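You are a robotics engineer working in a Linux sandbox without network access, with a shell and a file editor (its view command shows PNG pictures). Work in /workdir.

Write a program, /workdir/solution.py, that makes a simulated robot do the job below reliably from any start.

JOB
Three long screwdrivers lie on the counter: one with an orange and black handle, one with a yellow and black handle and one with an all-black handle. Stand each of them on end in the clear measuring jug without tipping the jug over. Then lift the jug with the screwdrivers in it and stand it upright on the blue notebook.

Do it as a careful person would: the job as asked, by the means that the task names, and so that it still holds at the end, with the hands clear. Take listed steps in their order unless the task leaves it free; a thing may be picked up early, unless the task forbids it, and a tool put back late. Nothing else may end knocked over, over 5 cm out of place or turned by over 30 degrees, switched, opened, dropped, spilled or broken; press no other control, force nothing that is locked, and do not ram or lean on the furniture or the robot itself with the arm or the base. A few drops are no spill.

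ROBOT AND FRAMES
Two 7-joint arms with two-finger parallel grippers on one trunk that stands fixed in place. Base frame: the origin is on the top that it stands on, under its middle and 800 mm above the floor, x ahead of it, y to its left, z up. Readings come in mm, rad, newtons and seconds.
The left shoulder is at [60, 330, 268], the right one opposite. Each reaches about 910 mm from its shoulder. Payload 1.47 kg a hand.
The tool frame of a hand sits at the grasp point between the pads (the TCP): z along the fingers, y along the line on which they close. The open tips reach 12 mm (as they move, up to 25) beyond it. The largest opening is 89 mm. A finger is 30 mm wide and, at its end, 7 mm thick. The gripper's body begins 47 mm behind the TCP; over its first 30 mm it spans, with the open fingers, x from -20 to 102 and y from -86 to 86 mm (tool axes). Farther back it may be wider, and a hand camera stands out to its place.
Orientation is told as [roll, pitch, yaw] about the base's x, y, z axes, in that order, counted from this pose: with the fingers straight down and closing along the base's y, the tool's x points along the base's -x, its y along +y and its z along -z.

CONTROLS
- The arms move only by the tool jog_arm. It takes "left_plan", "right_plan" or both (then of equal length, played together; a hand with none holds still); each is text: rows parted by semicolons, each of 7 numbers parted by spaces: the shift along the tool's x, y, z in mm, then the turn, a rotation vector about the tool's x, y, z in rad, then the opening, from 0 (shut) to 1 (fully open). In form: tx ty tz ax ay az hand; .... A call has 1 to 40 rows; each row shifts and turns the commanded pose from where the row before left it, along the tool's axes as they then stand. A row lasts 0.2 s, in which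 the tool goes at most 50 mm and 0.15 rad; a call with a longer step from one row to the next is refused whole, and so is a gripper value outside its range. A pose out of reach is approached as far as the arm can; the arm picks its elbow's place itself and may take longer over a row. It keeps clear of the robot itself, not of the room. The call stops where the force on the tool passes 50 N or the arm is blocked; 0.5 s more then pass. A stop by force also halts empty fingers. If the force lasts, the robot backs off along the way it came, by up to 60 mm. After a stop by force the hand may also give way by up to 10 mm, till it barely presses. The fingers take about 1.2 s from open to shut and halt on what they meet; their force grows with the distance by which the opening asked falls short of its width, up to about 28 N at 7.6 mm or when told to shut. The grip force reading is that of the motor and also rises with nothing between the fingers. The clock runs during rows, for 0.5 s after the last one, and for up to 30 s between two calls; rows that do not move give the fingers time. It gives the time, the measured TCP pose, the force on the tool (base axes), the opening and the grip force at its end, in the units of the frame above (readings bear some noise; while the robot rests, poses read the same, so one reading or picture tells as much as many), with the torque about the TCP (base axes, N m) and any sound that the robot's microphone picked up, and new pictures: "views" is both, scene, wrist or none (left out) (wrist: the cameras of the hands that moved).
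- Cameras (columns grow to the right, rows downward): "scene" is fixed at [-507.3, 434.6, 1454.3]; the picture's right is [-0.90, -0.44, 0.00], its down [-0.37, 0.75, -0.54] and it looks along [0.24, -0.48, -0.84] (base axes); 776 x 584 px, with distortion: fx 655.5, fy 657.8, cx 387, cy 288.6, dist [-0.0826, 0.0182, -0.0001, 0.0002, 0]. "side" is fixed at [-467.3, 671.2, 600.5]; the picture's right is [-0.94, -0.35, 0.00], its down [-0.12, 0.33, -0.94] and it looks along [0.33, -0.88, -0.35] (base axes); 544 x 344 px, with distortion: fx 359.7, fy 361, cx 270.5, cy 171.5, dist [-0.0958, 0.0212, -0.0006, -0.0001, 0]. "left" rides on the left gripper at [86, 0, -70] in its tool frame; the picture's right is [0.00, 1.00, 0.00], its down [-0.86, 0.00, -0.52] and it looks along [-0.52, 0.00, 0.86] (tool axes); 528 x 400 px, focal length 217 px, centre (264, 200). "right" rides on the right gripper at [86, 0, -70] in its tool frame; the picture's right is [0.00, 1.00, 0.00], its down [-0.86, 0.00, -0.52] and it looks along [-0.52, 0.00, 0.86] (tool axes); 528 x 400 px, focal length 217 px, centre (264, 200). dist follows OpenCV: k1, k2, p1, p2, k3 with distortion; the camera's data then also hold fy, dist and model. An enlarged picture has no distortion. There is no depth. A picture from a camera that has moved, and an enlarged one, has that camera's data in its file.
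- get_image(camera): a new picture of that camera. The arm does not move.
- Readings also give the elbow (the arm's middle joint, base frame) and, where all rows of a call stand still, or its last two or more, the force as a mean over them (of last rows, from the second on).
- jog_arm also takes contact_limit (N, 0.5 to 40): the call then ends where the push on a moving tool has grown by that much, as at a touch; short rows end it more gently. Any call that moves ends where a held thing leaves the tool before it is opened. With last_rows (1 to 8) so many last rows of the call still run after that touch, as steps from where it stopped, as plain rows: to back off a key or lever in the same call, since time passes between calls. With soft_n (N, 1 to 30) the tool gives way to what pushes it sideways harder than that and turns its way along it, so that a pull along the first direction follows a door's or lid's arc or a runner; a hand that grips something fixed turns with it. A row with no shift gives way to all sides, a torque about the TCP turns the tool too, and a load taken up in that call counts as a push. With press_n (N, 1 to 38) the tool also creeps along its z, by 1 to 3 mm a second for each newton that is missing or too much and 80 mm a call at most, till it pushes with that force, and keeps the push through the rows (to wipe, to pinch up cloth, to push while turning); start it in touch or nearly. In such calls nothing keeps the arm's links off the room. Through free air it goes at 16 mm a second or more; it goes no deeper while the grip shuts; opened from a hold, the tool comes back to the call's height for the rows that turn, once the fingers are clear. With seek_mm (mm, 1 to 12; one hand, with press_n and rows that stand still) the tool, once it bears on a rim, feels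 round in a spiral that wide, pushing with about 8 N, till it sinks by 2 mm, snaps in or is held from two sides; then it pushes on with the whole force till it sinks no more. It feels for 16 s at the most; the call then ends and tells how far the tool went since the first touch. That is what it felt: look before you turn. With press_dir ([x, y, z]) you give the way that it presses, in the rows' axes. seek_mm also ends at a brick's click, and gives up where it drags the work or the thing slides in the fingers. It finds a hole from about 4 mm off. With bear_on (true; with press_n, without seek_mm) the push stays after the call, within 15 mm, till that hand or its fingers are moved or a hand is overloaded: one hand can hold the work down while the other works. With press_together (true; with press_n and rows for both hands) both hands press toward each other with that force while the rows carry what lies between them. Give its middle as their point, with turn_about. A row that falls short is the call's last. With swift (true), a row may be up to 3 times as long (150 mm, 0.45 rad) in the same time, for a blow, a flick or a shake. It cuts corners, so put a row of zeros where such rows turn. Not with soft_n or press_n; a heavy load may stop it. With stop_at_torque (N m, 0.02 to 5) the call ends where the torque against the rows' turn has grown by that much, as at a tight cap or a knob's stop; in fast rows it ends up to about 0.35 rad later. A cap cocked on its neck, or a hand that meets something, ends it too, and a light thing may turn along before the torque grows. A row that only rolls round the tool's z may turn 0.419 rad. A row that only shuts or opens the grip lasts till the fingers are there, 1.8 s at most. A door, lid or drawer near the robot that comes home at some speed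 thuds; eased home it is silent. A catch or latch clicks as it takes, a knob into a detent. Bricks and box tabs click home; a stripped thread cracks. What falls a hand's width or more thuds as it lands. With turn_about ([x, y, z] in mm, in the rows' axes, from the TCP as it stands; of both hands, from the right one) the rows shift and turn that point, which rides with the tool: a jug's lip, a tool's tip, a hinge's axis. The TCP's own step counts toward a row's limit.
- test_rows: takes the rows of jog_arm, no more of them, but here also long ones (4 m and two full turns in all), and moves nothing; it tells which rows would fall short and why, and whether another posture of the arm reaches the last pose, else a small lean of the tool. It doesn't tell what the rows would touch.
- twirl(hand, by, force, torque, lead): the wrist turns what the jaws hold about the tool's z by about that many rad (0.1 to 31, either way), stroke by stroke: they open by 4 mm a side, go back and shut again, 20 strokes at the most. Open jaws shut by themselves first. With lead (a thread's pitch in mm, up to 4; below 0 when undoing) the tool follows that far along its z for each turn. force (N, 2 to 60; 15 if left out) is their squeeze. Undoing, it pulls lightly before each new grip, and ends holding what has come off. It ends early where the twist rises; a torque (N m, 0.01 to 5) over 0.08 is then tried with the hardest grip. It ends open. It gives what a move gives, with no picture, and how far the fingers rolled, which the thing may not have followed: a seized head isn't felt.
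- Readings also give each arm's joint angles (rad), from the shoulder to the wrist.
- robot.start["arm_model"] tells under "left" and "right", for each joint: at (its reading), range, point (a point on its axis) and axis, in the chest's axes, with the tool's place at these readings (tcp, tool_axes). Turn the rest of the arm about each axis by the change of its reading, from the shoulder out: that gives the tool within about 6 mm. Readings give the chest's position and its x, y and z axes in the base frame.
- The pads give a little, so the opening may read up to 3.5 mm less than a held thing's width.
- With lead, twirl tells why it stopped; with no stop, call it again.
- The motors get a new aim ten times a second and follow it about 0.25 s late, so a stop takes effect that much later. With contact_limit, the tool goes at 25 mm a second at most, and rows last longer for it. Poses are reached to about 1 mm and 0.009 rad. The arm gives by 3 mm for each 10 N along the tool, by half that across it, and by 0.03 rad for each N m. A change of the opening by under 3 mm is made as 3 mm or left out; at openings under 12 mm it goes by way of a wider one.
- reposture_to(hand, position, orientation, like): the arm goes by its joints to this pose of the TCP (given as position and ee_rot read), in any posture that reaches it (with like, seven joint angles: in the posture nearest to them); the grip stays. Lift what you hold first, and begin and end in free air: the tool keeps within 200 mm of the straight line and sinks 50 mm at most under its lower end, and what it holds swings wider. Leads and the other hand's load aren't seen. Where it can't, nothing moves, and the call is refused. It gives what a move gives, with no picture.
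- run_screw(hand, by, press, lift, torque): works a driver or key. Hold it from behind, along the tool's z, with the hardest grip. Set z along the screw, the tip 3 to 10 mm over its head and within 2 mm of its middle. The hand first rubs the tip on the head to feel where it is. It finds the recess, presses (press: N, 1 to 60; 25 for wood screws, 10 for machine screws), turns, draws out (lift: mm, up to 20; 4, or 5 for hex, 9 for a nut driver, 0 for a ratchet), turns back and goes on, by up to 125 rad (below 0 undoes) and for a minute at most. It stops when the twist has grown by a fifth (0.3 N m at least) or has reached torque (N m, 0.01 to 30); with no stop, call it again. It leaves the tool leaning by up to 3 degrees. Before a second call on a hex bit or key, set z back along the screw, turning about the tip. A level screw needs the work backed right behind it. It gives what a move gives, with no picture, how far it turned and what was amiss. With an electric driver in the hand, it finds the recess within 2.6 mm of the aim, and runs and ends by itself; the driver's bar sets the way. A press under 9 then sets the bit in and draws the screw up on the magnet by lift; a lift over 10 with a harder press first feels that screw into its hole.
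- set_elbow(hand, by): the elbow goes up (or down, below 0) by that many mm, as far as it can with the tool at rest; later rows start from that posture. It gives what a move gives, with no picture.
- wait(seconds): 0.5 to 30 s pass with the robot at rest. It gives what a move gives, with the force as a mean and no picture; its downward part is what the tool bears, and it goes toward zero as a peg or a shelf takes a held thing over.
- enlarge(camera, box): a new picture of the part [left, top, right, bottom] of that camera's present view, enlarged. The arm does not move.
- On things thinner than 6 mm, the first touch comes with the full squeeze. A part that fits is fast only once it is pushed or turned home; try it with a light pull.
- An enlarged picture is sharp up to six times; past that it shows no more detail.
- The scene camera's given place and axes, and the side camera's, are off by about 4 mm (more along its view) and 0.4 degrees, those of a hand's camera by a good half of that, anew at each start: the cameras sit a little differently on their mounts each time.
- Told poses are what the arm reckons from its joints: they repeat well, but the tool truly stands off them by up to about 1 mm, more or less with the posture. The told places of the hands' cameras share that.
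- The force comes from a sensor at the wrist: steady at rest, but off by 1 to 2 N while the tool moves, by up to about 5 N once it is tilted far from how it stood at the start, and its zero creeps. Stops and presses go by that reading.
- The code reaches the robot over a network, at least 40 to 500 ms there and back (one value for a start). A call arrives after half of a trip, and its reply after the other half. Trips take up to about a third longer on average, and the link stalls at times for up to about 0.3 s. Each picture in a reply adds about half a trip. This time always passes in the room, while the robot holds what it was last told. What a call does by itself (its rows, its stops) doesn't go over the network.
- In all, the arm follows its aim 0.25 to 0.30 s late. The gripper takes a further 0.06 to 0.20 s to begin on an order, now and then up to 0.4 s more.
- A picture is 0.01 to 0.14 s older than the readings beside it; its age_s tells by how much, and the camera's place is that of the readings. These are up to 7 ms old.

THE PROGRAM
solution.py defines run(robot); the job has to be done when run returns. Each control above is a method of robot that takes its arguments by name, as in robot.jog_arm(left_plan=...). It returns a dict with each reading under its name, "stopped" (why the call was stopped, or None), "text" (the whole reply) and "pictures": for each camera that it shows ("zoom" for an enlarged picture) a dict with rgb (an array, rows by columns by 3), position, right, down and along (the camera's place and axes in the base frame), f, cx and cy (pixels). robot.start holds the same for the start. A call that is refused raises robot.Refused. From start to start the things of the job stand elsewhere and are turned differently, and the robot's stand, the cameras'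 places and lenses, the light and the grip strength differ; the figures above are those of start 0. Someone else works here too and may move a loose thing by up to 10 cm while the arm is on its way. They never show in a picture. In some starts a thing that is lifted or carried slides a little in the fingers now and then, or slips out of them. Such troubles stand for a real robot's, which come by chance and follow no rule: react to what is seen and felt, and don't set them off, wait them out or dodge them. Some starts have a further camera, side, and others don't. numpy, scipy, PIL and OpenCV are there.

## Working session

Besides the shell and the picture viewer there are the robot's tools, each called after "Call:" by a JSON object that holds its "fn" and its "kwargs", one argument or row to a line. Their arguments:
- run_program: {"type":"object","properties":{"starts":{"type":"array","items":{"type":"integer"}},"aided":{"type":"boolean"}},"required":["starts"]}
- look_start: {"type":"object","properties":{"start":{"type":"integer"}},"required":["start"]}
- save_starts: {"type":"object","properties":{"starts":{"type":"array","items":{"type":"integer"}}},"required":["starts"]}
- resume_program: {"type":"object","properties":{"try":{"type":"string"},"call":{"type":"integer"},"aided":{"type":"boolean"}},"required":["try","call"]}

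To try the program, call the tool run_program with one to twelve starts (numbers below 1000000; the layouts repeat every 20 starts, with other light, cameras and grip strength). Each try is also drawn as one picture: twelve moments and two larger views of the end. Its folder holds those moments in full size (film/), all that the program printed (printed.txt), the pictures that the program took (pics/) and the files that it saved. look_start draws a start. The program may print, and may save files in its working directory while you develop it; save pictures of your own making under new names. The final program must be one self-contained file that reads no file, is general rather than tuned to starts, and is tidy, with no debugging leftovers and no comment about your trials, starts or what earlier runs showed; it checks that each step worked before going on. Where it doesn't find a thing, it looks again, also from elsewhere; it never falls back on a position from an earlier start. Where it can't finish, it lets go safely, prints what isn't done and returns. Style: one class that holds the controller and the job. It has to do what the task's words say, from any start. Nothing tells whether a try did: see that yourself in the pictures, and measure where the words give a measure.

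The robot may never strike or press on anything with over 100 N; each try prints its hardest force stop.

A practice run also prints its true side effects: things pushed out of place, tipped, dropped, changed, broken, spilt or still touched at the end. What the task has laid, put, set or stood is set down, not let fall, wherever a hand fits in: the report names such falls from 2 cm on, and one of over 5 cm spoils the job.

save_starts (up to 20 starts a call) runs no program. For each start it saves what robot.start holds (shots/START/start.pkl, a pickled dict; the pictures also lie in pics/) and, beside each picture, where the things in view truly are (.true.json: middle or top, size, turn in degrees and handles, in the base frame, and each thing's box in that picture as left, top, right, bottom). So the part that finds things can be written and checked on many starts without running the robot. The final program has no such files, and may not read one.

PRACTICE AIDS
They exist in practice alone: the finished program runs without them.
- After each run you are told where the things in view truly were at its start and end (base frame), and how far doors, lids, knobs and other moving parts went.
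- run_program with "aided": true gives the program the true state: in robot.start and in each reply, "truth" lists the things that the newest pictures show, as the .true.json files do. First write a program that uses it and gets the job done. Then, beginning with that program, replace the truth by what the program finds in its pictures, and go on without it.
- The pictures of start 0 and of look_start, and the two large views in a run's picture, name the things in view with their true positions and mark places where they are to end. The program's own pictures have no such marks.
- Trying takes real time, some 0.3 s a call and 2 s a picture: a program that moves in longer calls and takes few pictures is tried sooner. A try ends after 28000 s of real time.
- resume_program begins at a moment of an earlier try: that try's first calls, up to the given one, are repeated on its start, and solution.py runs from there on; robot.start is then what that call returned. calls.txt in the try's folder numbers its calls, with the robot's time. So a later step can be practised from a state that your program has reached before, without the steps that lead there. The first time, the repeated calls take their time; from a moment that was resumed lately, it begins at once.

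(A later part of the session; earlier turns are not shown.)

```bash
cd /workdir; cat src/4_job.py src/5_tail.py
```

```text
    # ------------------------------------------------------------------ looking

    def place_of(self, thing):
        if thing in self.lying:
            return self.lying[thing][0] + 70 * self.lying[thing][1]
        known = {"jug": self.jug, "notebook": self.notebook}.get(thing)
        return None if known is None else np.r_[known[:2], 0]

    def is_held(self, name):
        return self.held is not None and self.held[1] == name

    def on_notebook(self, places, margin):
        """Whether places lie over the notebook, at least a margin from its edges."""
        if self.notebook is None:
            return np.zeros(np.shape(places)[:-1], bool)
        axes = heading(self.notebook[2] + np.array([0, np.pi / 2]))[:, :2]
        return (np.abs((places[..., :2] - self.notebook[:2]) @ axes.T) < NOTEBOOK_HALF - margin).all(-1)

    def spot_jug(self, view, near, radius, step):
        """The best match for the jug on the counter or on the notebook, and its pose."""
        feet = (0.0, NOTEBOOK_TOP) if self.on_notebook(near, -radius) else (0.0,)
        fits = [self.find_jug(self.apart_from(view, self.standing), near, radius, foot, step) for foot in feet]
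        score, jug = best_of(fits)
        return score, fits[-1 if self.on_notebook(jug, -20) else 0][1]

    def set_jug(self, jug, turn=True):
        """Take a new pose for the jug, with or without its turn; what stands in it goes along."""
        if self.jug is not None:
            jug = jug if turn else np.r_[jug[:2], self.jug[2], jug[3]]
            change = self.jug_pose(jug) @ np.linalg.inv(self.jug_pose(self.jug))
            self.standing = {name: carried(change, driver) for name, driver in self.standing.items()}
        self.jug = jug

    def survey(self, views):
        """Note where the things are in these pictures, and update the map. Returns what a hand's camera saw."""
        for view in views:
            self.carve(view)
        if self.extent is None:
            raise RuntimeError("the counter is not in sight")
        seen = set()

        def is_news(thing, place, close):
            """A hand's camera always counts, the far one only for what it shows in a new place."""
            if thing in seen:
                return False
            seen.update([thing] if close else [])
            return close or self.place_of(thing) is None or np.linalg.norm((place - self.place_of(thing))[:2]) > 28

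        for view in views:
            close, view = "dist" not in view, self.apart_from(view, self.standing)
            for name in DRIVERS:
                if name not in self.standing and not self.is_held(name):
                    score, driver = self.find_lying(view, name)
                    if score > SEEN_LYING and is_news(name, driver[0] + 70 * driver[1], close):
                        self.lying[name] = driver
            score, notebook = self.find_notebook(view)
            if score > SEEN_NOTEBOOK and is_news("notebook", notebook, close):
                self.notebook = notebook
            score, jug = self.spot_jug(view, self.extent.mean(0), np.ptp(self.extent, axis=0).max() / 2, 2.0)
            if score > SEEN_JUG and is_news("jug", jug[:3], close):
                if self.jug is None or np.linalg.norm(jug[:2] - self.jug[:2]) > 12:
                    self.set_jug(jug, turn=False)
        self.update_map()
        return seen

    def look_at(self, hand, point, distance, aslant=False):
        """Hold the hand's camera over a point, if asked from some side, and take a picture."""
        leans, sides, turns = lattice((0.3, 0.6) if aslant else (0, 0.3, 0.6), *[np.arange(8) * np.pi / 4] * 2).T
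        sights = unit(leans[:, None] * heading(sides) - UP)
        camera = make_pose(CAMERA_IN_TOOL, [-0.25, 0.55 if self.held else 0, 1], [1, 0, 0])
        poses = make_pose(point - distance * sights, sights, heading(turns + sides / 8)) @ np.linalg.inv(camera)
        spheres = self.tool_spheres(hand)
        clearance = self.tool_clearance(hand, poses, spheres)
        costs = np.where(clearance > 15, 3 * leans + ramp(clearance, 50, 15), np.inf)
        costs += self.random.random(len(costs)) * (1.5 if aslant else 0.8)
        self.travel_to_best(hand, self.ranked(hand, poses[:, None], costs, spheres))
        return self.snap(hand)

    def search_spots(self):
        """Places on the counter to look at, from the middle of the work outwards."""
        spots = self.cells[::22, ::22][self.counter[::22, ::22]]
        return list(spots[np.argsort(np.linalg.norm(spots - self.focus, axis=1))])

    def inspect(self, hand, thing):
        """Look at a thing from above until it is seen well. If it is not where it was, search for it."""
        spots, misses = self.search_spots(), 0
        for _ in range(12):
            believed = self.place_of(thing)
            searching = believed is None or misses > 1
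            place = (spots.pop(0) if spots else self.focus) if searching else believed
            try:
                view = self.look_at(hand, place, 400 if thing == "jug" or searching else 330, aslant=misses == 1)
            except RuntimeError:
                misses += 1
                continue
            seen = self.survey([view, self.snap("scene")])
            now = self.place_of(thing)
            if thing in seen and np.linalg.norm((now - place)[:2]) < 120:
                return view
            turned_up = now is not None and (believed is None or np.linalg.norm(now - believed) > 25)
            misses = 0 if thing in seen or turned_up else misses + 1
        self.lying.pop(thing, None)
        self.vain_searches += 1
        raise RuntimeError(f"no view shows the {thing} {'screwdriver ' * (thing in DRIVERS)}well")

    def inspect_jug(self, hand):
        """Measure the jug from above, and note which screwdrivers stand in it and how."""
        sought, found = [name for name in DRIVERS if name not in self.lying and not self.is_held(name)], {}
        for attempt in range(3):
            view = self.look_at(hand, self.place_of("jug"), 400, aslant=True) if attempt else self.inspect(hand, "jug")
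            zoom = self.close_up(hand, view, self.place_of("jug") + JUG_HEIGHT * UP, 135)
            score, jug = self.spot_jug(zoom, self.jug, 25, 1.0)
            if score > SEEN_JUG:
                self.set_jug(jug, turn=False)
                self.jug = jug
            for name in (name for name in sought if name not in found):
                match, driver = self.find_standing(self.apart_from(zoom, found), name)
                if match > SEEN_STANDING:
                    found[name] = self.standing[name] = driver
                    self.lying.pop(name, None)
            if score > SEEN_JUG and len(found) == len(self.standing):
                break
        for name in set(self.standing) - set(found):
            views = [self.apart_from(picture, self.standing) for picture in (view, self.snap("scene"))]
            match, driver = best_of([self.find_lying(picture, name) for picture in views])
            if match > SEEN_LYING:
                self.lying[name] = driver
                del self.standing[name]
        score, jug = self.jug_in_scene(30)
        if score > SEEN_JUG:
            self.scene_error = jug[:2] - self.jug[:2]
        self.update_map()

    def jug_in_scene(self, radius):
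        scene = self.robot.start["pictures"]["scene"]
        view = self.close_up("scene", scene, self.place_of("jug") + 80 * UP, radius + 120)
        return self.spot_jug(view, self.jug, radius, 1.5)

    def check_jug_in_place(self, hand=None):
        """Raise if the far camera, or that of the given hand, shows the jug somewhere else."""
        score, jug = self.spot_jug(self.snap(hand), self.jug, 120, 1.5) if hand else (0.0, self.jug)
        if score < SEEN_JUG:
            far_score, far_jug = self.jug_in_scene(120)
            far_jug[:2] -= self.scene_error
            both_agree = np.linalg.norm(far_jug[:2] - jug[:2]) < 10
            score, jug = far_score + score * both_agree, far_jug
        if score > GLIMPSED_JUG and np.linalg.norm(jug[:2] - self.jug[:2]) > 11:
            self.set_jug(jug, turn=False)
            raise RuntimeError("the jug has moved")

    # ------------------------------------------------------------------ choosing and parking a hand

    def take_hand(self, thing, choice):
        """Choose a hand for a thing and the jug, on an odd choice the other one, and make room for it."""
        places = np.array([self.focus if place is None else place for place in map(self.place_of, (thing, "jug"))])
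        reach = {hand: np.linalg.norm((places - self.arms[hand]["shoulder"])[:, :2], axis=1) for hand in HANDS}
        eased = [130 * (thing in DRIVERS), 0]
        better, worse = sorted(HANDS, key=lambda hand: (reach[hand] - eased).max() - 40 * (hand == self.busy_hand))
        hand, idle = (worse, better) if choice % 2 and reach[worse].max() < 720 else (better, worse)
        self.park(idle, [*places, self.arms[hand]["shoulder"]])
        self.busy_hand = hand
        self.set_opening(hand, FULL_GAP)
        return hand

    def park(self, hand, places):
        """Get a hand away from these places, and as far as it is easy, from all the work."""
        work = [place for place in map(self.place_of, (*DRIVERS, "jug", "notebook")) if place is not None]

        def room(poses, points):
            return np.linalg.norm(poses[..., None, :2, 3] - np.array(points)[:, :2], axis=-1).min(-1)

        sides, turns, radii = lattice(np.arange(16) * np.pi / 8, np.arange(4) * np.pi / 2, (240, 330)).T
        poses = make_pose(self.arms[hand]["shoulder"] + radii[:, None] * heading(sides) + 130 * UP, -UP,
                          heading(sides + turns))
        spheres = self.tool_spheres(hand)
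        if room(self.pose(hand), places) < 350:
            costs = 4 * ramp(room(poses, places), 480, 150) + ramp(room(poses, work + places), 550, 150)
            costs[self.tool_clearance(hand, poses, spheres) < 60] = np.inf
            self.travel_to_best(hand, self.ranked(hand, poses[:, None], costs, spheres, travel=0.5))

    # ------------------------------------------------------------------ taking a screwdriver

    def grasps(self, hand, name, view):
        """Ways to take a lying screwdriver: legs (down to it), their costs, the openings and its widths there."""
        butt, axis = self.lying[name]
        across, near_butt = np.cross(UP, axis), DRIVERS[name]["station"]
        slants, stations, flips, gaps, draws, rolls = lattice(
            np.radians((42, 52, 62, 72, 81, 90, 105, 120)), (*near_butt + np.array([-7, 0, 7, 22]), 74, 93),
            (1, -1), PICK_GAPS, (0, 50, -50), (0, 0.2, -0.2)).T
        middles = butt + stations[:, None] * axis
        sweep = lattice(np.r_[-21:22:3], np.r_[-42:-19:3, 21:43:3]) @ np.array([axis, across])
        cable = self.sample(view, "shine", middles[:, None] + (4 - LYING_HEIGHT) * UP + sweep).max(1) > 0.5
        bites = LYING_HEIGHT - np.where(cable, 9.0, 4.0) - 24 * np.abs(rolls)
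        upward = np.cos(rolls)[:, None] * UP + np.sin(rolls)[:, None] * across
        pointing = np.cos(slants)[:, None] * axis - np.sin(slants)[:, None] * upward
        standoffs = (24 * np.sin(slants) + 15 * np.abs(np.cos(slants)) - bites) / np.sin(slants)
        poses = make_pose(middles - standoffs[:, None] * pointing, pointing, flips[:, None] * axis)
        lifts = HOVER * upward - draws[:, None] * axis
        legs = np.stack([shifted(poses, lifts * share) for share in (1, 0.6, 0.3, 0)], 1)
        clearance, base = np.zeros(len(legs)), self.arms[hand]["links"][0]
        for gap in PICK_GAPS:
            ways, spheres = legs[gaps == gap], self.hand_spheres(gap)
            clearance[gaps == gap] = np.minimum(self.tool_clearance(hand, ways, spheres, (name,), True).min(1),
                                                sphere_gaps(placed(ways, spheres), base).min((1, 2)) - BODY_MARGIN + 2)
        rises = np.insert(lifts[:, None, None] * np.linspace(0.2, 1, 6)[:, None, None], 3, 0, -1)
        snag = self.room_gaps(hand, self.driver_spheres(name, self.lying[name]) + rises, (name,), True).min((1, 2))
        contact = np.minimum(bites / (np.abs(np.cos(slants)) + 1e-3), 30) / np.sin(slants)
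        contact -= np.maximum(12 + 15 / np.sin(slants) - stations, 0) * (slants < 1.6)
        costs = (2 * np.abs(slants - np.radians(66)) + np.abs(stations - near_butt) / 20 + np.abs(draws) / 100
                 + 0.9 * (flips < 0) + 2 * ramp(bites, 11.5, 0) + 2 * np.abs(rolls) + 0.7 * (gaps < PICK_GAPS[0])
                 + 2 * ramp(clearance, 20, 0) + 3 * ramp(snag, 10, -10) + 1.5 * ramp(contact, 25, 10))
        return legs, np.where((clearance > 2) & (bites > 5), costs, np.inf), gaps, handle_width(stations)

    def pick_up(self, hand, name):
        legs, costs, gaps, widths = self.grasps(hand, name, self.inspect(hand, name))
        options = self.ranked(hand, legs, costs, self.hand_spheres(PICK_GAPS[0]), batches=20, travel=0.2)
        for rank, (_, index, _) in enumerate(options[:8]):
            if self.insertions(hand, name, carried(np.linalg.inv(legs[index, -1]), self.lying[name]), 2)[1]:
                options.insert(0, options.pop(rank))
                break
        index = self.travel_to_best(hand, options)
        driver = carried(np.linalg.inv(legs[index, -1]), self.lying[name])
        self.set_opening(hand, gaps[index])
        leg = shifted(legs[index], self.fine_aim(hand, name))
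        try:
            if not (self.glide(hand, leg[:2]) and self.glide(hand, leg[-1:], step=4, touch=5)):
                if not self.readings["stopped"] or np.linalg.norm(self.pose(hand)[:3, 3] - leg[-1, :3, 3]) > 7:
                    self.dead_ends.append(leg[-1])
                    raise RuntimeError(f"the hand does not get down to the {name} screwdriver")
                self.glide(hand, [shifted(self.pose(hand), 1.5 * UP)])
            self.set_opening(hand, 0.0)
            if not -5 < self.gap(hand) - widths[index] < 7:
                self.set_opening(hand, gaps[index])
                self.dead_ends.append(leg[-1])
                raise RuntimeError(f"the {name} screwdriver is not well between the fingers")
            del self.lying[name]
            self.hold(hand, name, driver)
        finally:
            self.glide(hand, leg[:1], step=12)

    def fine_aim(self, hand, name):
        """The small sideways shift that brings the hand over a lying screwdriver. Raises if that has moved."""
        butt, axis = self.lying[name]
        view, across = self.snap(hand), np.cross(UP, axis)
        score, found = self.find_lying(view, name)
        change = found[0] + 50 * found[1] - butt - 50 * axis
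        if score > 0.25 and abs(change @ across) < 10 and abs(change @ axis) < 22 and found[1] @ axis > 0.97:
            return (change @ across) * across
        if score > SEEN_LYING:
            self.lying[name] = found
        elif self.sample(view, "seen", butt + np.r_[10:101:10][:, None] * axis).mean() < 0.8:
< truncated lines 253-328 >
...ll(sides, 1, 1)), 1.5, 0.7).sum(1)
                 + 0.7 * ramp(angle_between(sides, self.jug[2] + np.pi), 0.7, 0.3).sum(1)
                 + far @ (np.array([0, 1.5, 3]) * (np.arange(len(DRIVERS)) > len(taken))))
        return costs.reshape(len(circle), -1).min(1)

    def stances(self, hand, name):
        """The best few poses on the jug's floor for each side of the rim: sides, tips, axes and costs."""
        circle, foot, end = np.arange(24) * np.pi / 12, self.jug_pose(self.jug)[:3, 3], DRIVERS[name]["end"]
        sides, offsets, skews, leans = lattice(circle, (-8, 1, 10, 20), (0, -14, 14), (23, 33)).T
        outward = heading(sides)
        tips = foot + JUG_FLOOR * UP + offsets[:, None] * outward + skews[:, None] * np.cross(UP, outward)
        axes = unit(tips - (foot + JUG_HEIGHT * UP + leans[:, None] * outward))
        way_down = np.insert(tips[:, None] + np.r_[30:240:6][:, None] * UP, 3, end, -1)
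        costs = (np.interp(sides, circle, self.crowding(hand, circle)) + np.abs(offsets - 10) / 25
                 + np.abs(skews) / 30 + (33 - leans) / 20 + np.where(leans - offsets < 3 * end, np.inf, 0)
                 + 2.5 * ramp(self.room_gaps(hand, way_down, low=True).min(1), 16, -4)
                 + 3 * ramp(sphere_gaps(way_down, self.bumps).min(1), 16, 0))
        best = np.argsort(costs.reshape(len(circle), -1))[:, :5] + np.arange(0, len(costs), len(costs) // 24)[:, None]
        return [values[best.ravel()] for values in (sides, tips, axes, costs)]

    def insertions(self, hand, name, held, batches=10):
        """Ways to stand a held screwdriver in the jug: legs (straight down to the floor), and their ranking."""
        foot, turns = self.jug_pose(self.jug)[:3, 3], np.arange(24) * np.pi / 12
        sides, tips, axes, costs = (np.repeat(values, len(turns), 0) for values in self.stances(hand, name))
        spins = np.resize(turns, len(sides))
        in_hand = make_pose(held[0] + DRIVERS[name]["length"] * held[1], held[1], UP)
        poses = make_pose(tips, axes, heading(sides + spins)) @ np.linalg.inv(in_hand)
        reaching = angle_between(sides + spins, bearing(foot - self.arms[hand]["shoulder"]))
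        fingers = self.tool_clearance(hand, poses, self.hand_spheres(RELEASE_GAP))
        costs += 0.4 * np.abs(np.sin(spins)) + 1.5 * ramp(reaching, 0.7, 2.5) + 3 * ramp(fingers, 14, 0)
        keep = np.argsort(np.where(fingers > 3, costs, np.inf))[:min(600, (fingers > 3).sum())]
        if not len(keep):
            return None, []
        poses, costs = poses[keep], costs[keep]
        top = max([JUG_HEIGHT] + [butt[2] - foot[2] for butt, _ in self.standing.values()]) + 25
        legs = np.stack([shifted(poses, height * UP) for height in np.linspace(top, 0, 7)], 1)
        handle, shaft = np.split(self.driver_spheres(name, held), [HANDLE_SPHERES])
        spheres = np.vstack([self.hand_spheres(34), handle])
        leaving = self.tool_clearance(hand, self.way_out(poses), self.hand_spheres(RELEASE_GAP))
        clearance = np.minimum(self.tool_clearance(hand, legs, spheres).min(1), leaving.min(0))
        brushing = self.room_gaps(hand, placed(legs, shaft), low=True).min((1, 2))
        costs += 2 * ramp(clearance, 10, 0) + 1.5 * ramp(brushing, 6, -8)
        costs[clearance < 3] = np.inf
        return legs, self.ranked(hand, legs, costs, np.vstack([spheres, shaft]), batches, 0.2)

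    @staticmethod
    def way_out(pose):
        """The poses through which the open hand leaves a standing screwdriver."""
        steps = ((2, 0), (12, 45), (60, 70))
        return np.array([shifted(pose, rise * UP - back * pose[..., :3, 2]) for rise, back in steps])

    def bring_over_jug(self):
        """Carry the held screwdriver over the jug, aiming anew if it slides. Returns the leg down to the floor."""
        slide = self.measure_held()
        for tolerance in (9, 13, 18):
            legs, options = self.insertions(*self.held)
            if slide is None or not options:
                break
            leg = legs[self.travel_to_best(self.held[0], options)]
            slide = self.measure_held()
            if slide is not None and slide < tolerance:
                return leg
        name = self.held[1]
        self.lay_down()
        raise RuntimeError(f"the {name} screwdriver has to be taken anew")

    def stand_in_jug(self):
        leg = self.bring_over_jug()
        hand, name, held = self.held
        self.check_jug_in_place()
        try:
            nearly = self.glide(hand, [leg[0], shifted(leg[-1], 35 * UP)], step=8, touch=4)
            landed = nearly and self.lower(hand, 35 + 18, 1.5)
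            self.check_grip()
            if not landed or self.pose(hand)[2, 3] - leg[-1, 2, 3] > 15:
                self.bumps = np.vstack([self.bumps, placed(self.pose(hand), self.load[hand][-1:])])
                raise RuntimeError(f"the {name} screwdriver does not land on the jug's floor")
            self.check_jug_in_place()
        except RuntimeError:
            self.glide(hand, leg[:1], step=10)
            raise
        self.standing[name] = carried(self.pose(hand), held)
        self.let_go(hand, RELEASE_GAP)
        self.glide(hand, self.way_out(self.pose(hand)), step=10)
        self.inspect_jug(hand)
        if name not in self.standing:
            raise RuntimeError(f"the {name} screwdriver has not stayed in the jug")

    # ------------------------------------------------------------------ the jug

    def pinches(self, hand):
        """Ways to pinch the jug's wall: legs (above the rim, on it) and their costs."""
        sides, tilts, flips = lattice(np.arange(36) * np.pi / 18, (0, -0.3, 0.3, -0.55, 0.55), (1, -1)).T
        outward, foot = heading(sides), self.jug_pose(self.jug)[:3, 3]
        along_rim, up_wall = np.cross(UP, outward), unit(UP + outward * (RIM_RADIUS - FOOT_RADIUS) / JUG_HEIGHT)
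        pointing = np.sin(tilts)[:, None] * along_rim - np.cos(tilts)[:, None] * up_wall
        poses = make_pose(foot + (RIM_RADIUS - 1) * outward + JUG_HEIGHT * UP - PINCH_DEPTH * up_wall
                          - pointing * 8 * np.abs(tilts)[:, None], pointing, flips[:, None] * along_rim)
        ways = np.stack([shifted(poses, height * up_wall) for height in np.linspace(0, OVER_HANDLES, 7)], 1)
        clearance = self.tool_clearance(hand, ways, self.hand_spheres(PINCH_GAP)).min(1)
        weights = sum((butt + 70 * axis - foot) / 5 for butt, axis in self.standing.values())
        from_handle = np.degrees(angle_between(sides, self.jug[2]))
        costs = (2 * np.abs(tilts) + 4 * ramp(clearance, 9, 0) + np.abs(along_rim @ weights) / 10
                 + 2 * ramp(from_handle, 45, 30) + 4 * ramp(from_handle, 125, 155))
        return ways[:, [-1, 0]], np.where(clearance > 1, costs, np.inf)

    def carries(self, hand, pinch):
        """Ways to carry the jug from a pinch to the notebook: legs (lifted, ..., set down) and their costs."""
        start = self.jug_pose(self.jug)
        turns, along, across, bows = lattice(np.radians(np.r_[-180:181:30]), (-12, 0, 12), (-30, 0, 30),
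                                             (0, -130, 130)).T
        middles = (np.r_[self.notebook[:2], NOTEBOOK_TOP] + along[:, None] * heading(self.notebook[2])
                   + across[:, None] * heading(self.notebook[2] + np.pi / 2))
        way = (middles - start[:3, 3]) * [1, 1, 0]
        bends = bows[:, None] * np.cross(UP, unit(way))
        jugs = [make_pose([*self.jug[:2], CARRY_HEIGHT] + share * way + np.sin(share * np.pi) * bends, UP,
                          heading(self.jug[2] + share * turns)) for share in np.linspace(0, 1, 7)]
        jugs.append(make_pose(middles, UP, heading(self.jug[2] + turns)))
        legs = np.stack(jugs, 1) @ np.linalg.inv(start) @ pinch
        spheres = np.vstack([self.hand_spheres(PINCH_GAP), placed(np.linalg.inv(pinch), self.jug_spheres())])
        clearance = self.tool_clearance(hand, legs, spheres, ("jug",), True)
        clearance = clearance[:, 1:].min(1) - np.minimum(clearance[:, 0] - 8, 0)
        stretch = np.linalg.norm(legs[..., :3, 3] - 270 * legs[..., :3, 2] - self.arms[hand]["shoulder"], axis=-1)
        costs = (0.5 * np.abs(turns) + np.abs(along) / 12 + np.abs(across) / 40 + np.abs(bows) / 100
                 + 3 * ramp(clearance, 30, 0) + 6 * ramp(stretch.max(1), 670, 790))
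        return legs, np.where(clearance > 4, costs, np.inf)

    def move_jug(self, hand):
        ways, pinch_costs = self.pinches(hand)
        legs, costs = [], []
        for index in np.argsort(pinch_costs)[:min(40, np.isfinite(pinch_costs).sum())]:
            carries, carry_costs = self.carries(hand, ways[index, 1])
            for best in np.argsort(carry_costs)[:20]:
                legs.append([*ways[index], *carries[best], shifted(carries[best, -1], OVER_HANDLES * UP)])
                costs.append(pinch_costs[index] + carry_costs[best])
        self.set_opening(hand, PINCH_GAP)
        options = self.ranked(hand, np.array(legs), np.array(costs), self.hand_spheres(PINCH_GAP), 20, 0.2)
        leg = legs[self.travel_to_best(hand, options)]
        self.check_jug_in_place(hand)
        way_up = np.linalg.inv(leg[1]) @ leg[0]
        try:
            if not self.glide(hand, leg[:2], step=5, touch=2.5):
                self.dead_ends.append(leg[1])
                raise RuntimeError("the fingers meet the jug's rim")
            self.carry_jug(hand, leg[2:-2])
        finally:
            self.set_opening(hand, PINCH_GAP)
            self.glide(hand, [self.pose(hand) @ way_up], step=10)

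    def carry_jug(self, hand, way):
        """Shut the fingers on the wall, carry the jug over the notebook, and stand it down wherever the way ends."""
        in_hand = np.linalg.inv(self.pose(hand)) @ self.jug_pose(self.jug)
        empty = self.borne_weight(hand)

        def note_jug():
            pose = self.pose(hand) @ in_hand
            self.set_jug(np.array([*pose[:2, 3], bearing(pose[:3, 0]), pose[2, 3]]))

        self.set_opening(hand, 0.0)
        try:
            if not self.glide(hand, way[:1], step=5) or self.borne_weight(hand) - empty < 2.0:
                raise RuntimeError("the jug does not come up")
            for _ in range(3):
                if not self.glide(hand, way[1:], step=12):
                    raise RuntimeError("the jug has slipped or met something")
                note_jug()
                if not self.notebook_has_moved(hand):
                    break
                legs, costs = self.carries(hand, self.pose(hand))
                costs += self.follow(hand, legs, np.tile(self.joints(hand), (len(legs), 1)), self.tool_spheres(hand))
                if np.isinf(costs.min()):
                    raise RuntimeError("the notebook has moved out of reach")
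                way = legs[costs.argmin(), :-1]
        finally:
            weight = self.borne_weight(hand) - empty
            if weight > 1.0:
                self.lower(hand, (self.pose(hand) @ in_hand)[2, 3] + 4, weight)
            note_jug()
            self.set_jug(np.r_[self.jug[:3], NOTEBOOK_TOP * self.on_notebook(self.jug, 0)])

    def notebook_has_moved(self, hand):
        """Look for the notebook under the carried jug, and note its new place if it has one."""
        for camera in (hand, "scene"):
            score, notebook = self.find_notebook(self.apart_from(self.snap(camera), self.standing))
            if score > SEEN_NOTEBOOK:
                moved = np.linalg.norm(notebook[:2] - self.notebook[:2]) > 25
                self.notebook = notebook if moved else self.notebook
                return moved
        return False

    # ------------------------------------------------------------------ the job

    def jug_is_placed(self):
        return self.jug is not None and bool(self.on_notebook(self.jug, FOOT_RADIUS))

    def is_worth_going_on(self):
        return max(self.setbacks.values()) < MOST_SETBACKS and self.vain_searches < MOST_VAIN_SEARCHES

    def next_task(self):
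        """The next screwdriver (first those that gave least trouble, then the most hemmed in), or the jug."""
        def order(name):
            if name not in self.lying or self.jug is None:
                return self.setbacks[name] // 2, np.inf
            room = [np.linalg.norm((self.place_of(name) - arm["shoulder"])[:2]) - 40 for arm in self.arms.values()]
            return self.setbacks[name] // 2, min(*room, np.linalg.norm(self.place_of(name)[:2] - self.jug[:2]))

        waiting = [name for name in DRIVERS if name not in self.standing]
        return self.held[1] if self.held else min(waiting, key=order, default="jug")

    def handle_driver(self, name):
        if self.held and not self.is_gripping(self.held[0]):
            self.let_go(self.held[0], RELEASE_GAP)
        if self.held and self.setbacks[name] % 3 == 0:
            self.lay_down()
        if self.held:
            self.inspect_jug(self.held[0])
        else:
            hand = self.take_hand(name, self.setbacks[name] // 3)
            if not self.standing or name not in self.lying:
                self.inspect_jug(hand)
            if name in self.standing:
                return
            self.pick_up(hand, name)
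        self.stand_in_jug()

    def handle_jug(self):
        hand = self.take_hand("notebook", self.setbacks["jug"] // 3)
        self.inspect(hand, "notebook")
        self.inspect_jug(hand)
        if len(self.standing) == len(DRIVERS) and not self.jug_is_placed():
            self.move_jug(hand)
            self.set_opening(hand, FULL_GAP)
            self.inspect_jug(hand)
        self.finished = len(self.standing) == len(DRIVERS) and self.jug_is_placed()
        if not self.finished:
            raise RuntimeError("the jug with all three screwdrivers is not seen on the notebook")

    def attempt(self, step, *arguments):
        """Run a step, and tell whether it went through."""
        try:
            step(*arguments)
        except (RuntimeError, self.robot.Refused) as trouble:
            print(f"Setback: {trouble}.")
            return False
        return True

    def run(self):
        pictures = self.robot.start["pictures"]
        in_sight = self.attempt(self.survey, [self.study(pictures[camera]) for camera in (*HANDS, "scene")])
        while in_sight and not self.finished and self.is_worth_going_on():
            task = self.next_task()
            self.variety = min(0.4 * self.setbacks[task], 2.0)
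            if not (self.attempt(self.handle_jug) if task == "jug" else self.attempt(self.handle_driver, task)):
                self.setbacks[task] += 1
        for _ in range(3):
            if self.held:
                self.attempt(self.lay_down)
        for name in DRIVERS:
            if name not in self.standing:
                print(f"Not done: the {name} screwdriver does not stand in the jug.")
        print("Done." if self.finished else "Not done: the filled jug has not been seen standing on the notebook.")


def run(robot):
    ScrewdriverJob(robot).run()
```

```bash
cd /workdir; sed -n 250,332p src/4_job.py
```

```text
        if score > SEEN_LYING:
            self.lying[name] = found
        elif self.sample(view, "seen", butt + np.r_[10:101:10][:, None] * axis).mean() < 0.8:
            return np.zeros(3)
        raise RuntimeError(f"the {name} screwdriver has moved")

    def is_gripping(self, hand):
        return 20 < self.gap(hand) < 39

    def hold(self, hand, name, driver):
        self.held, self.load[hand] = (hand, name, driver), self.driver_spheres(name, driver)

    def let_go(self, hand, gap):
        self.held, self.load[hand] = None, NO_SPHERES
        self.set_opening(hand, gap)

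    def check_grip(self):
        hand, name, _ = self.held
        if not self.is_gripping(hand):
            self.let_go(hand, RELEASE_GAP)
            raise RuntimeError(f"the {name} screwdriver has slipped out")

    def measure_held(self):
        """Look at the held screwdriver and note its pose. Returns how far its tip has slid, or None if unseen."""
        hand, name, (butt, axis) = self.held
        view = self.snap(hand)
        self.check_grip()
        score, found = self.find_held(view)
        slide = np.linalg.norm(found[0] - butt + DRIVERS[name]["length"] * (found[1] - axis))
        if score > np.interp(slide, (25, 70), (GLIMPSED_HELD, SEEN_HELD)) - 0.05 * self.variety:
            self.hold(hand, name, found)
            return slide
        faces_camera = axis[0] > 0.1
        return None if faces_camera else 0.0

    def free_spots(self, hand):
        """The roomiest places on the counter that are well away from the arm's base, best first."""
        spots = self.cells[::5, ::5][self.counter[::5, ::5]]
        reach = np.linalg.norm((spots - self.arms[hand]["shoulder"])[:, :2], axis=1)
        spots = spots[(reach > 220) & (reach < 560) & ~self.on_notebook(spots, -120)]
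        room = np.minimum(self.room_gaps(hand, np.insert(spots + 20 * UP, 3, 0, -1), low=True),
                          np.minimum(spots[:, :2] - self.extent[0], self.extent[1] - spots[:, :2]).min(1))
        return spots[np.argsort(np.linalg.norm(spots - self.focus, axis=1) / 10 - np.minimum(room, 170))[:16]]

    def lay_down(self):
        """Lay the held screwdriver on a free spot; if it hangs askew, the counter may turn it back in the pads."""
        self.measure_held()
        hand, name, (butt, axis) = self.held
        spots = self.free_spots(hand)
        ranks, turns, pivots = lattice(range(len(spots)), np.arange(12) * np.pi / 6, (0, 0.25, -0.25, 0.5, -0.5)).T
        axes = np.cos(pivots)[:, None] * axis + np.sin(pivots)[:, None] * np.cross([0, 1, 0], axis)
        in_hand = make_pose(butt - (butt @ axis) * axis + 35 * axes, axes, UP)
        poses = make_pose(spots[ranks.astype(int)] + LYING_HEIGHT * UP, heading(turns), -UP) @ np.linalg.inv(in_hand)
        hovers = HOVER + 170 * np.abs(pivots)[:, None]
        legs = np.stack([shifted(poses, height * UP) for height in (hovers, 30, 0)], 1)
        spheres = np.vstack([self.hand_spheres(PICK_GAPS[0]), self.load[hand]])
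        clearance = self.tool_clearance(hand, legs, spheres, low=True).min(1)
        costs = np.where(clearance > 10, ranks / 10 + 2 * ramp(clearance, 50, 10) + 12 * np.abs(pivots), np.inf)
        leg = legs[self.travel_to_best(hand, self.ranked(hand, legs, costs, spheres))]
        self.glide(hand, leg[:2], step=15, touch=4)
        self.lower(hand, self.pose(hand)[2, 3] - leg[2, 2, 3] + 4, 2)
        self.lying[name] = carried(self.pose(hand), (butt, axis))
        self.let_go(hand, PICK_GAPS[0])
        self.glide(hand, leg[:1])

    # ------------------------------------------------------------------ standing it in the jug

    def crowding(self, hand, circle):
        """The cost of letting the next handle lean on each side of the rim, given the best sides for the later ones.

        The handles must keep apart and leave a part of the rim free, and the last should come nearest the arm.
        """
        foot = self.place_of("jug")
        taken = [[bearing(butt - foot)] for butt, _ in self.standing.values()]
        sides = lattice(*taken, *[circle] * (len(DRIVERS) - len(taken)))
        pinches = self.jug[2] + np.radians(np.r_[40:111:10, -110:-39:10])
        free = angle_between(sides[..., None], pinches).min(1).max(1)
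        far = ramp(angle_between(sides, bearing(self.arms[hand]["shoulder"] - foot)), 0.6, 2.4)
        costs = (4 * ramp(free, 1.55, 0.8) + 3 * ramp(angle_between(sides, np.roll(sides, 1, 1)), 1.5, 0.7).sum(1)
                 + 0.7 * ramp(angle_between(sides, self.jug[2] + np.pi), 0.7, 0.3).sum(1)
                 + far @ (np.array([0, 1.5, 3]) * (np.arange(len(DRIVERS)) > len(taken))))
        return costs.reshape(len(circle), -1).min(1)
```

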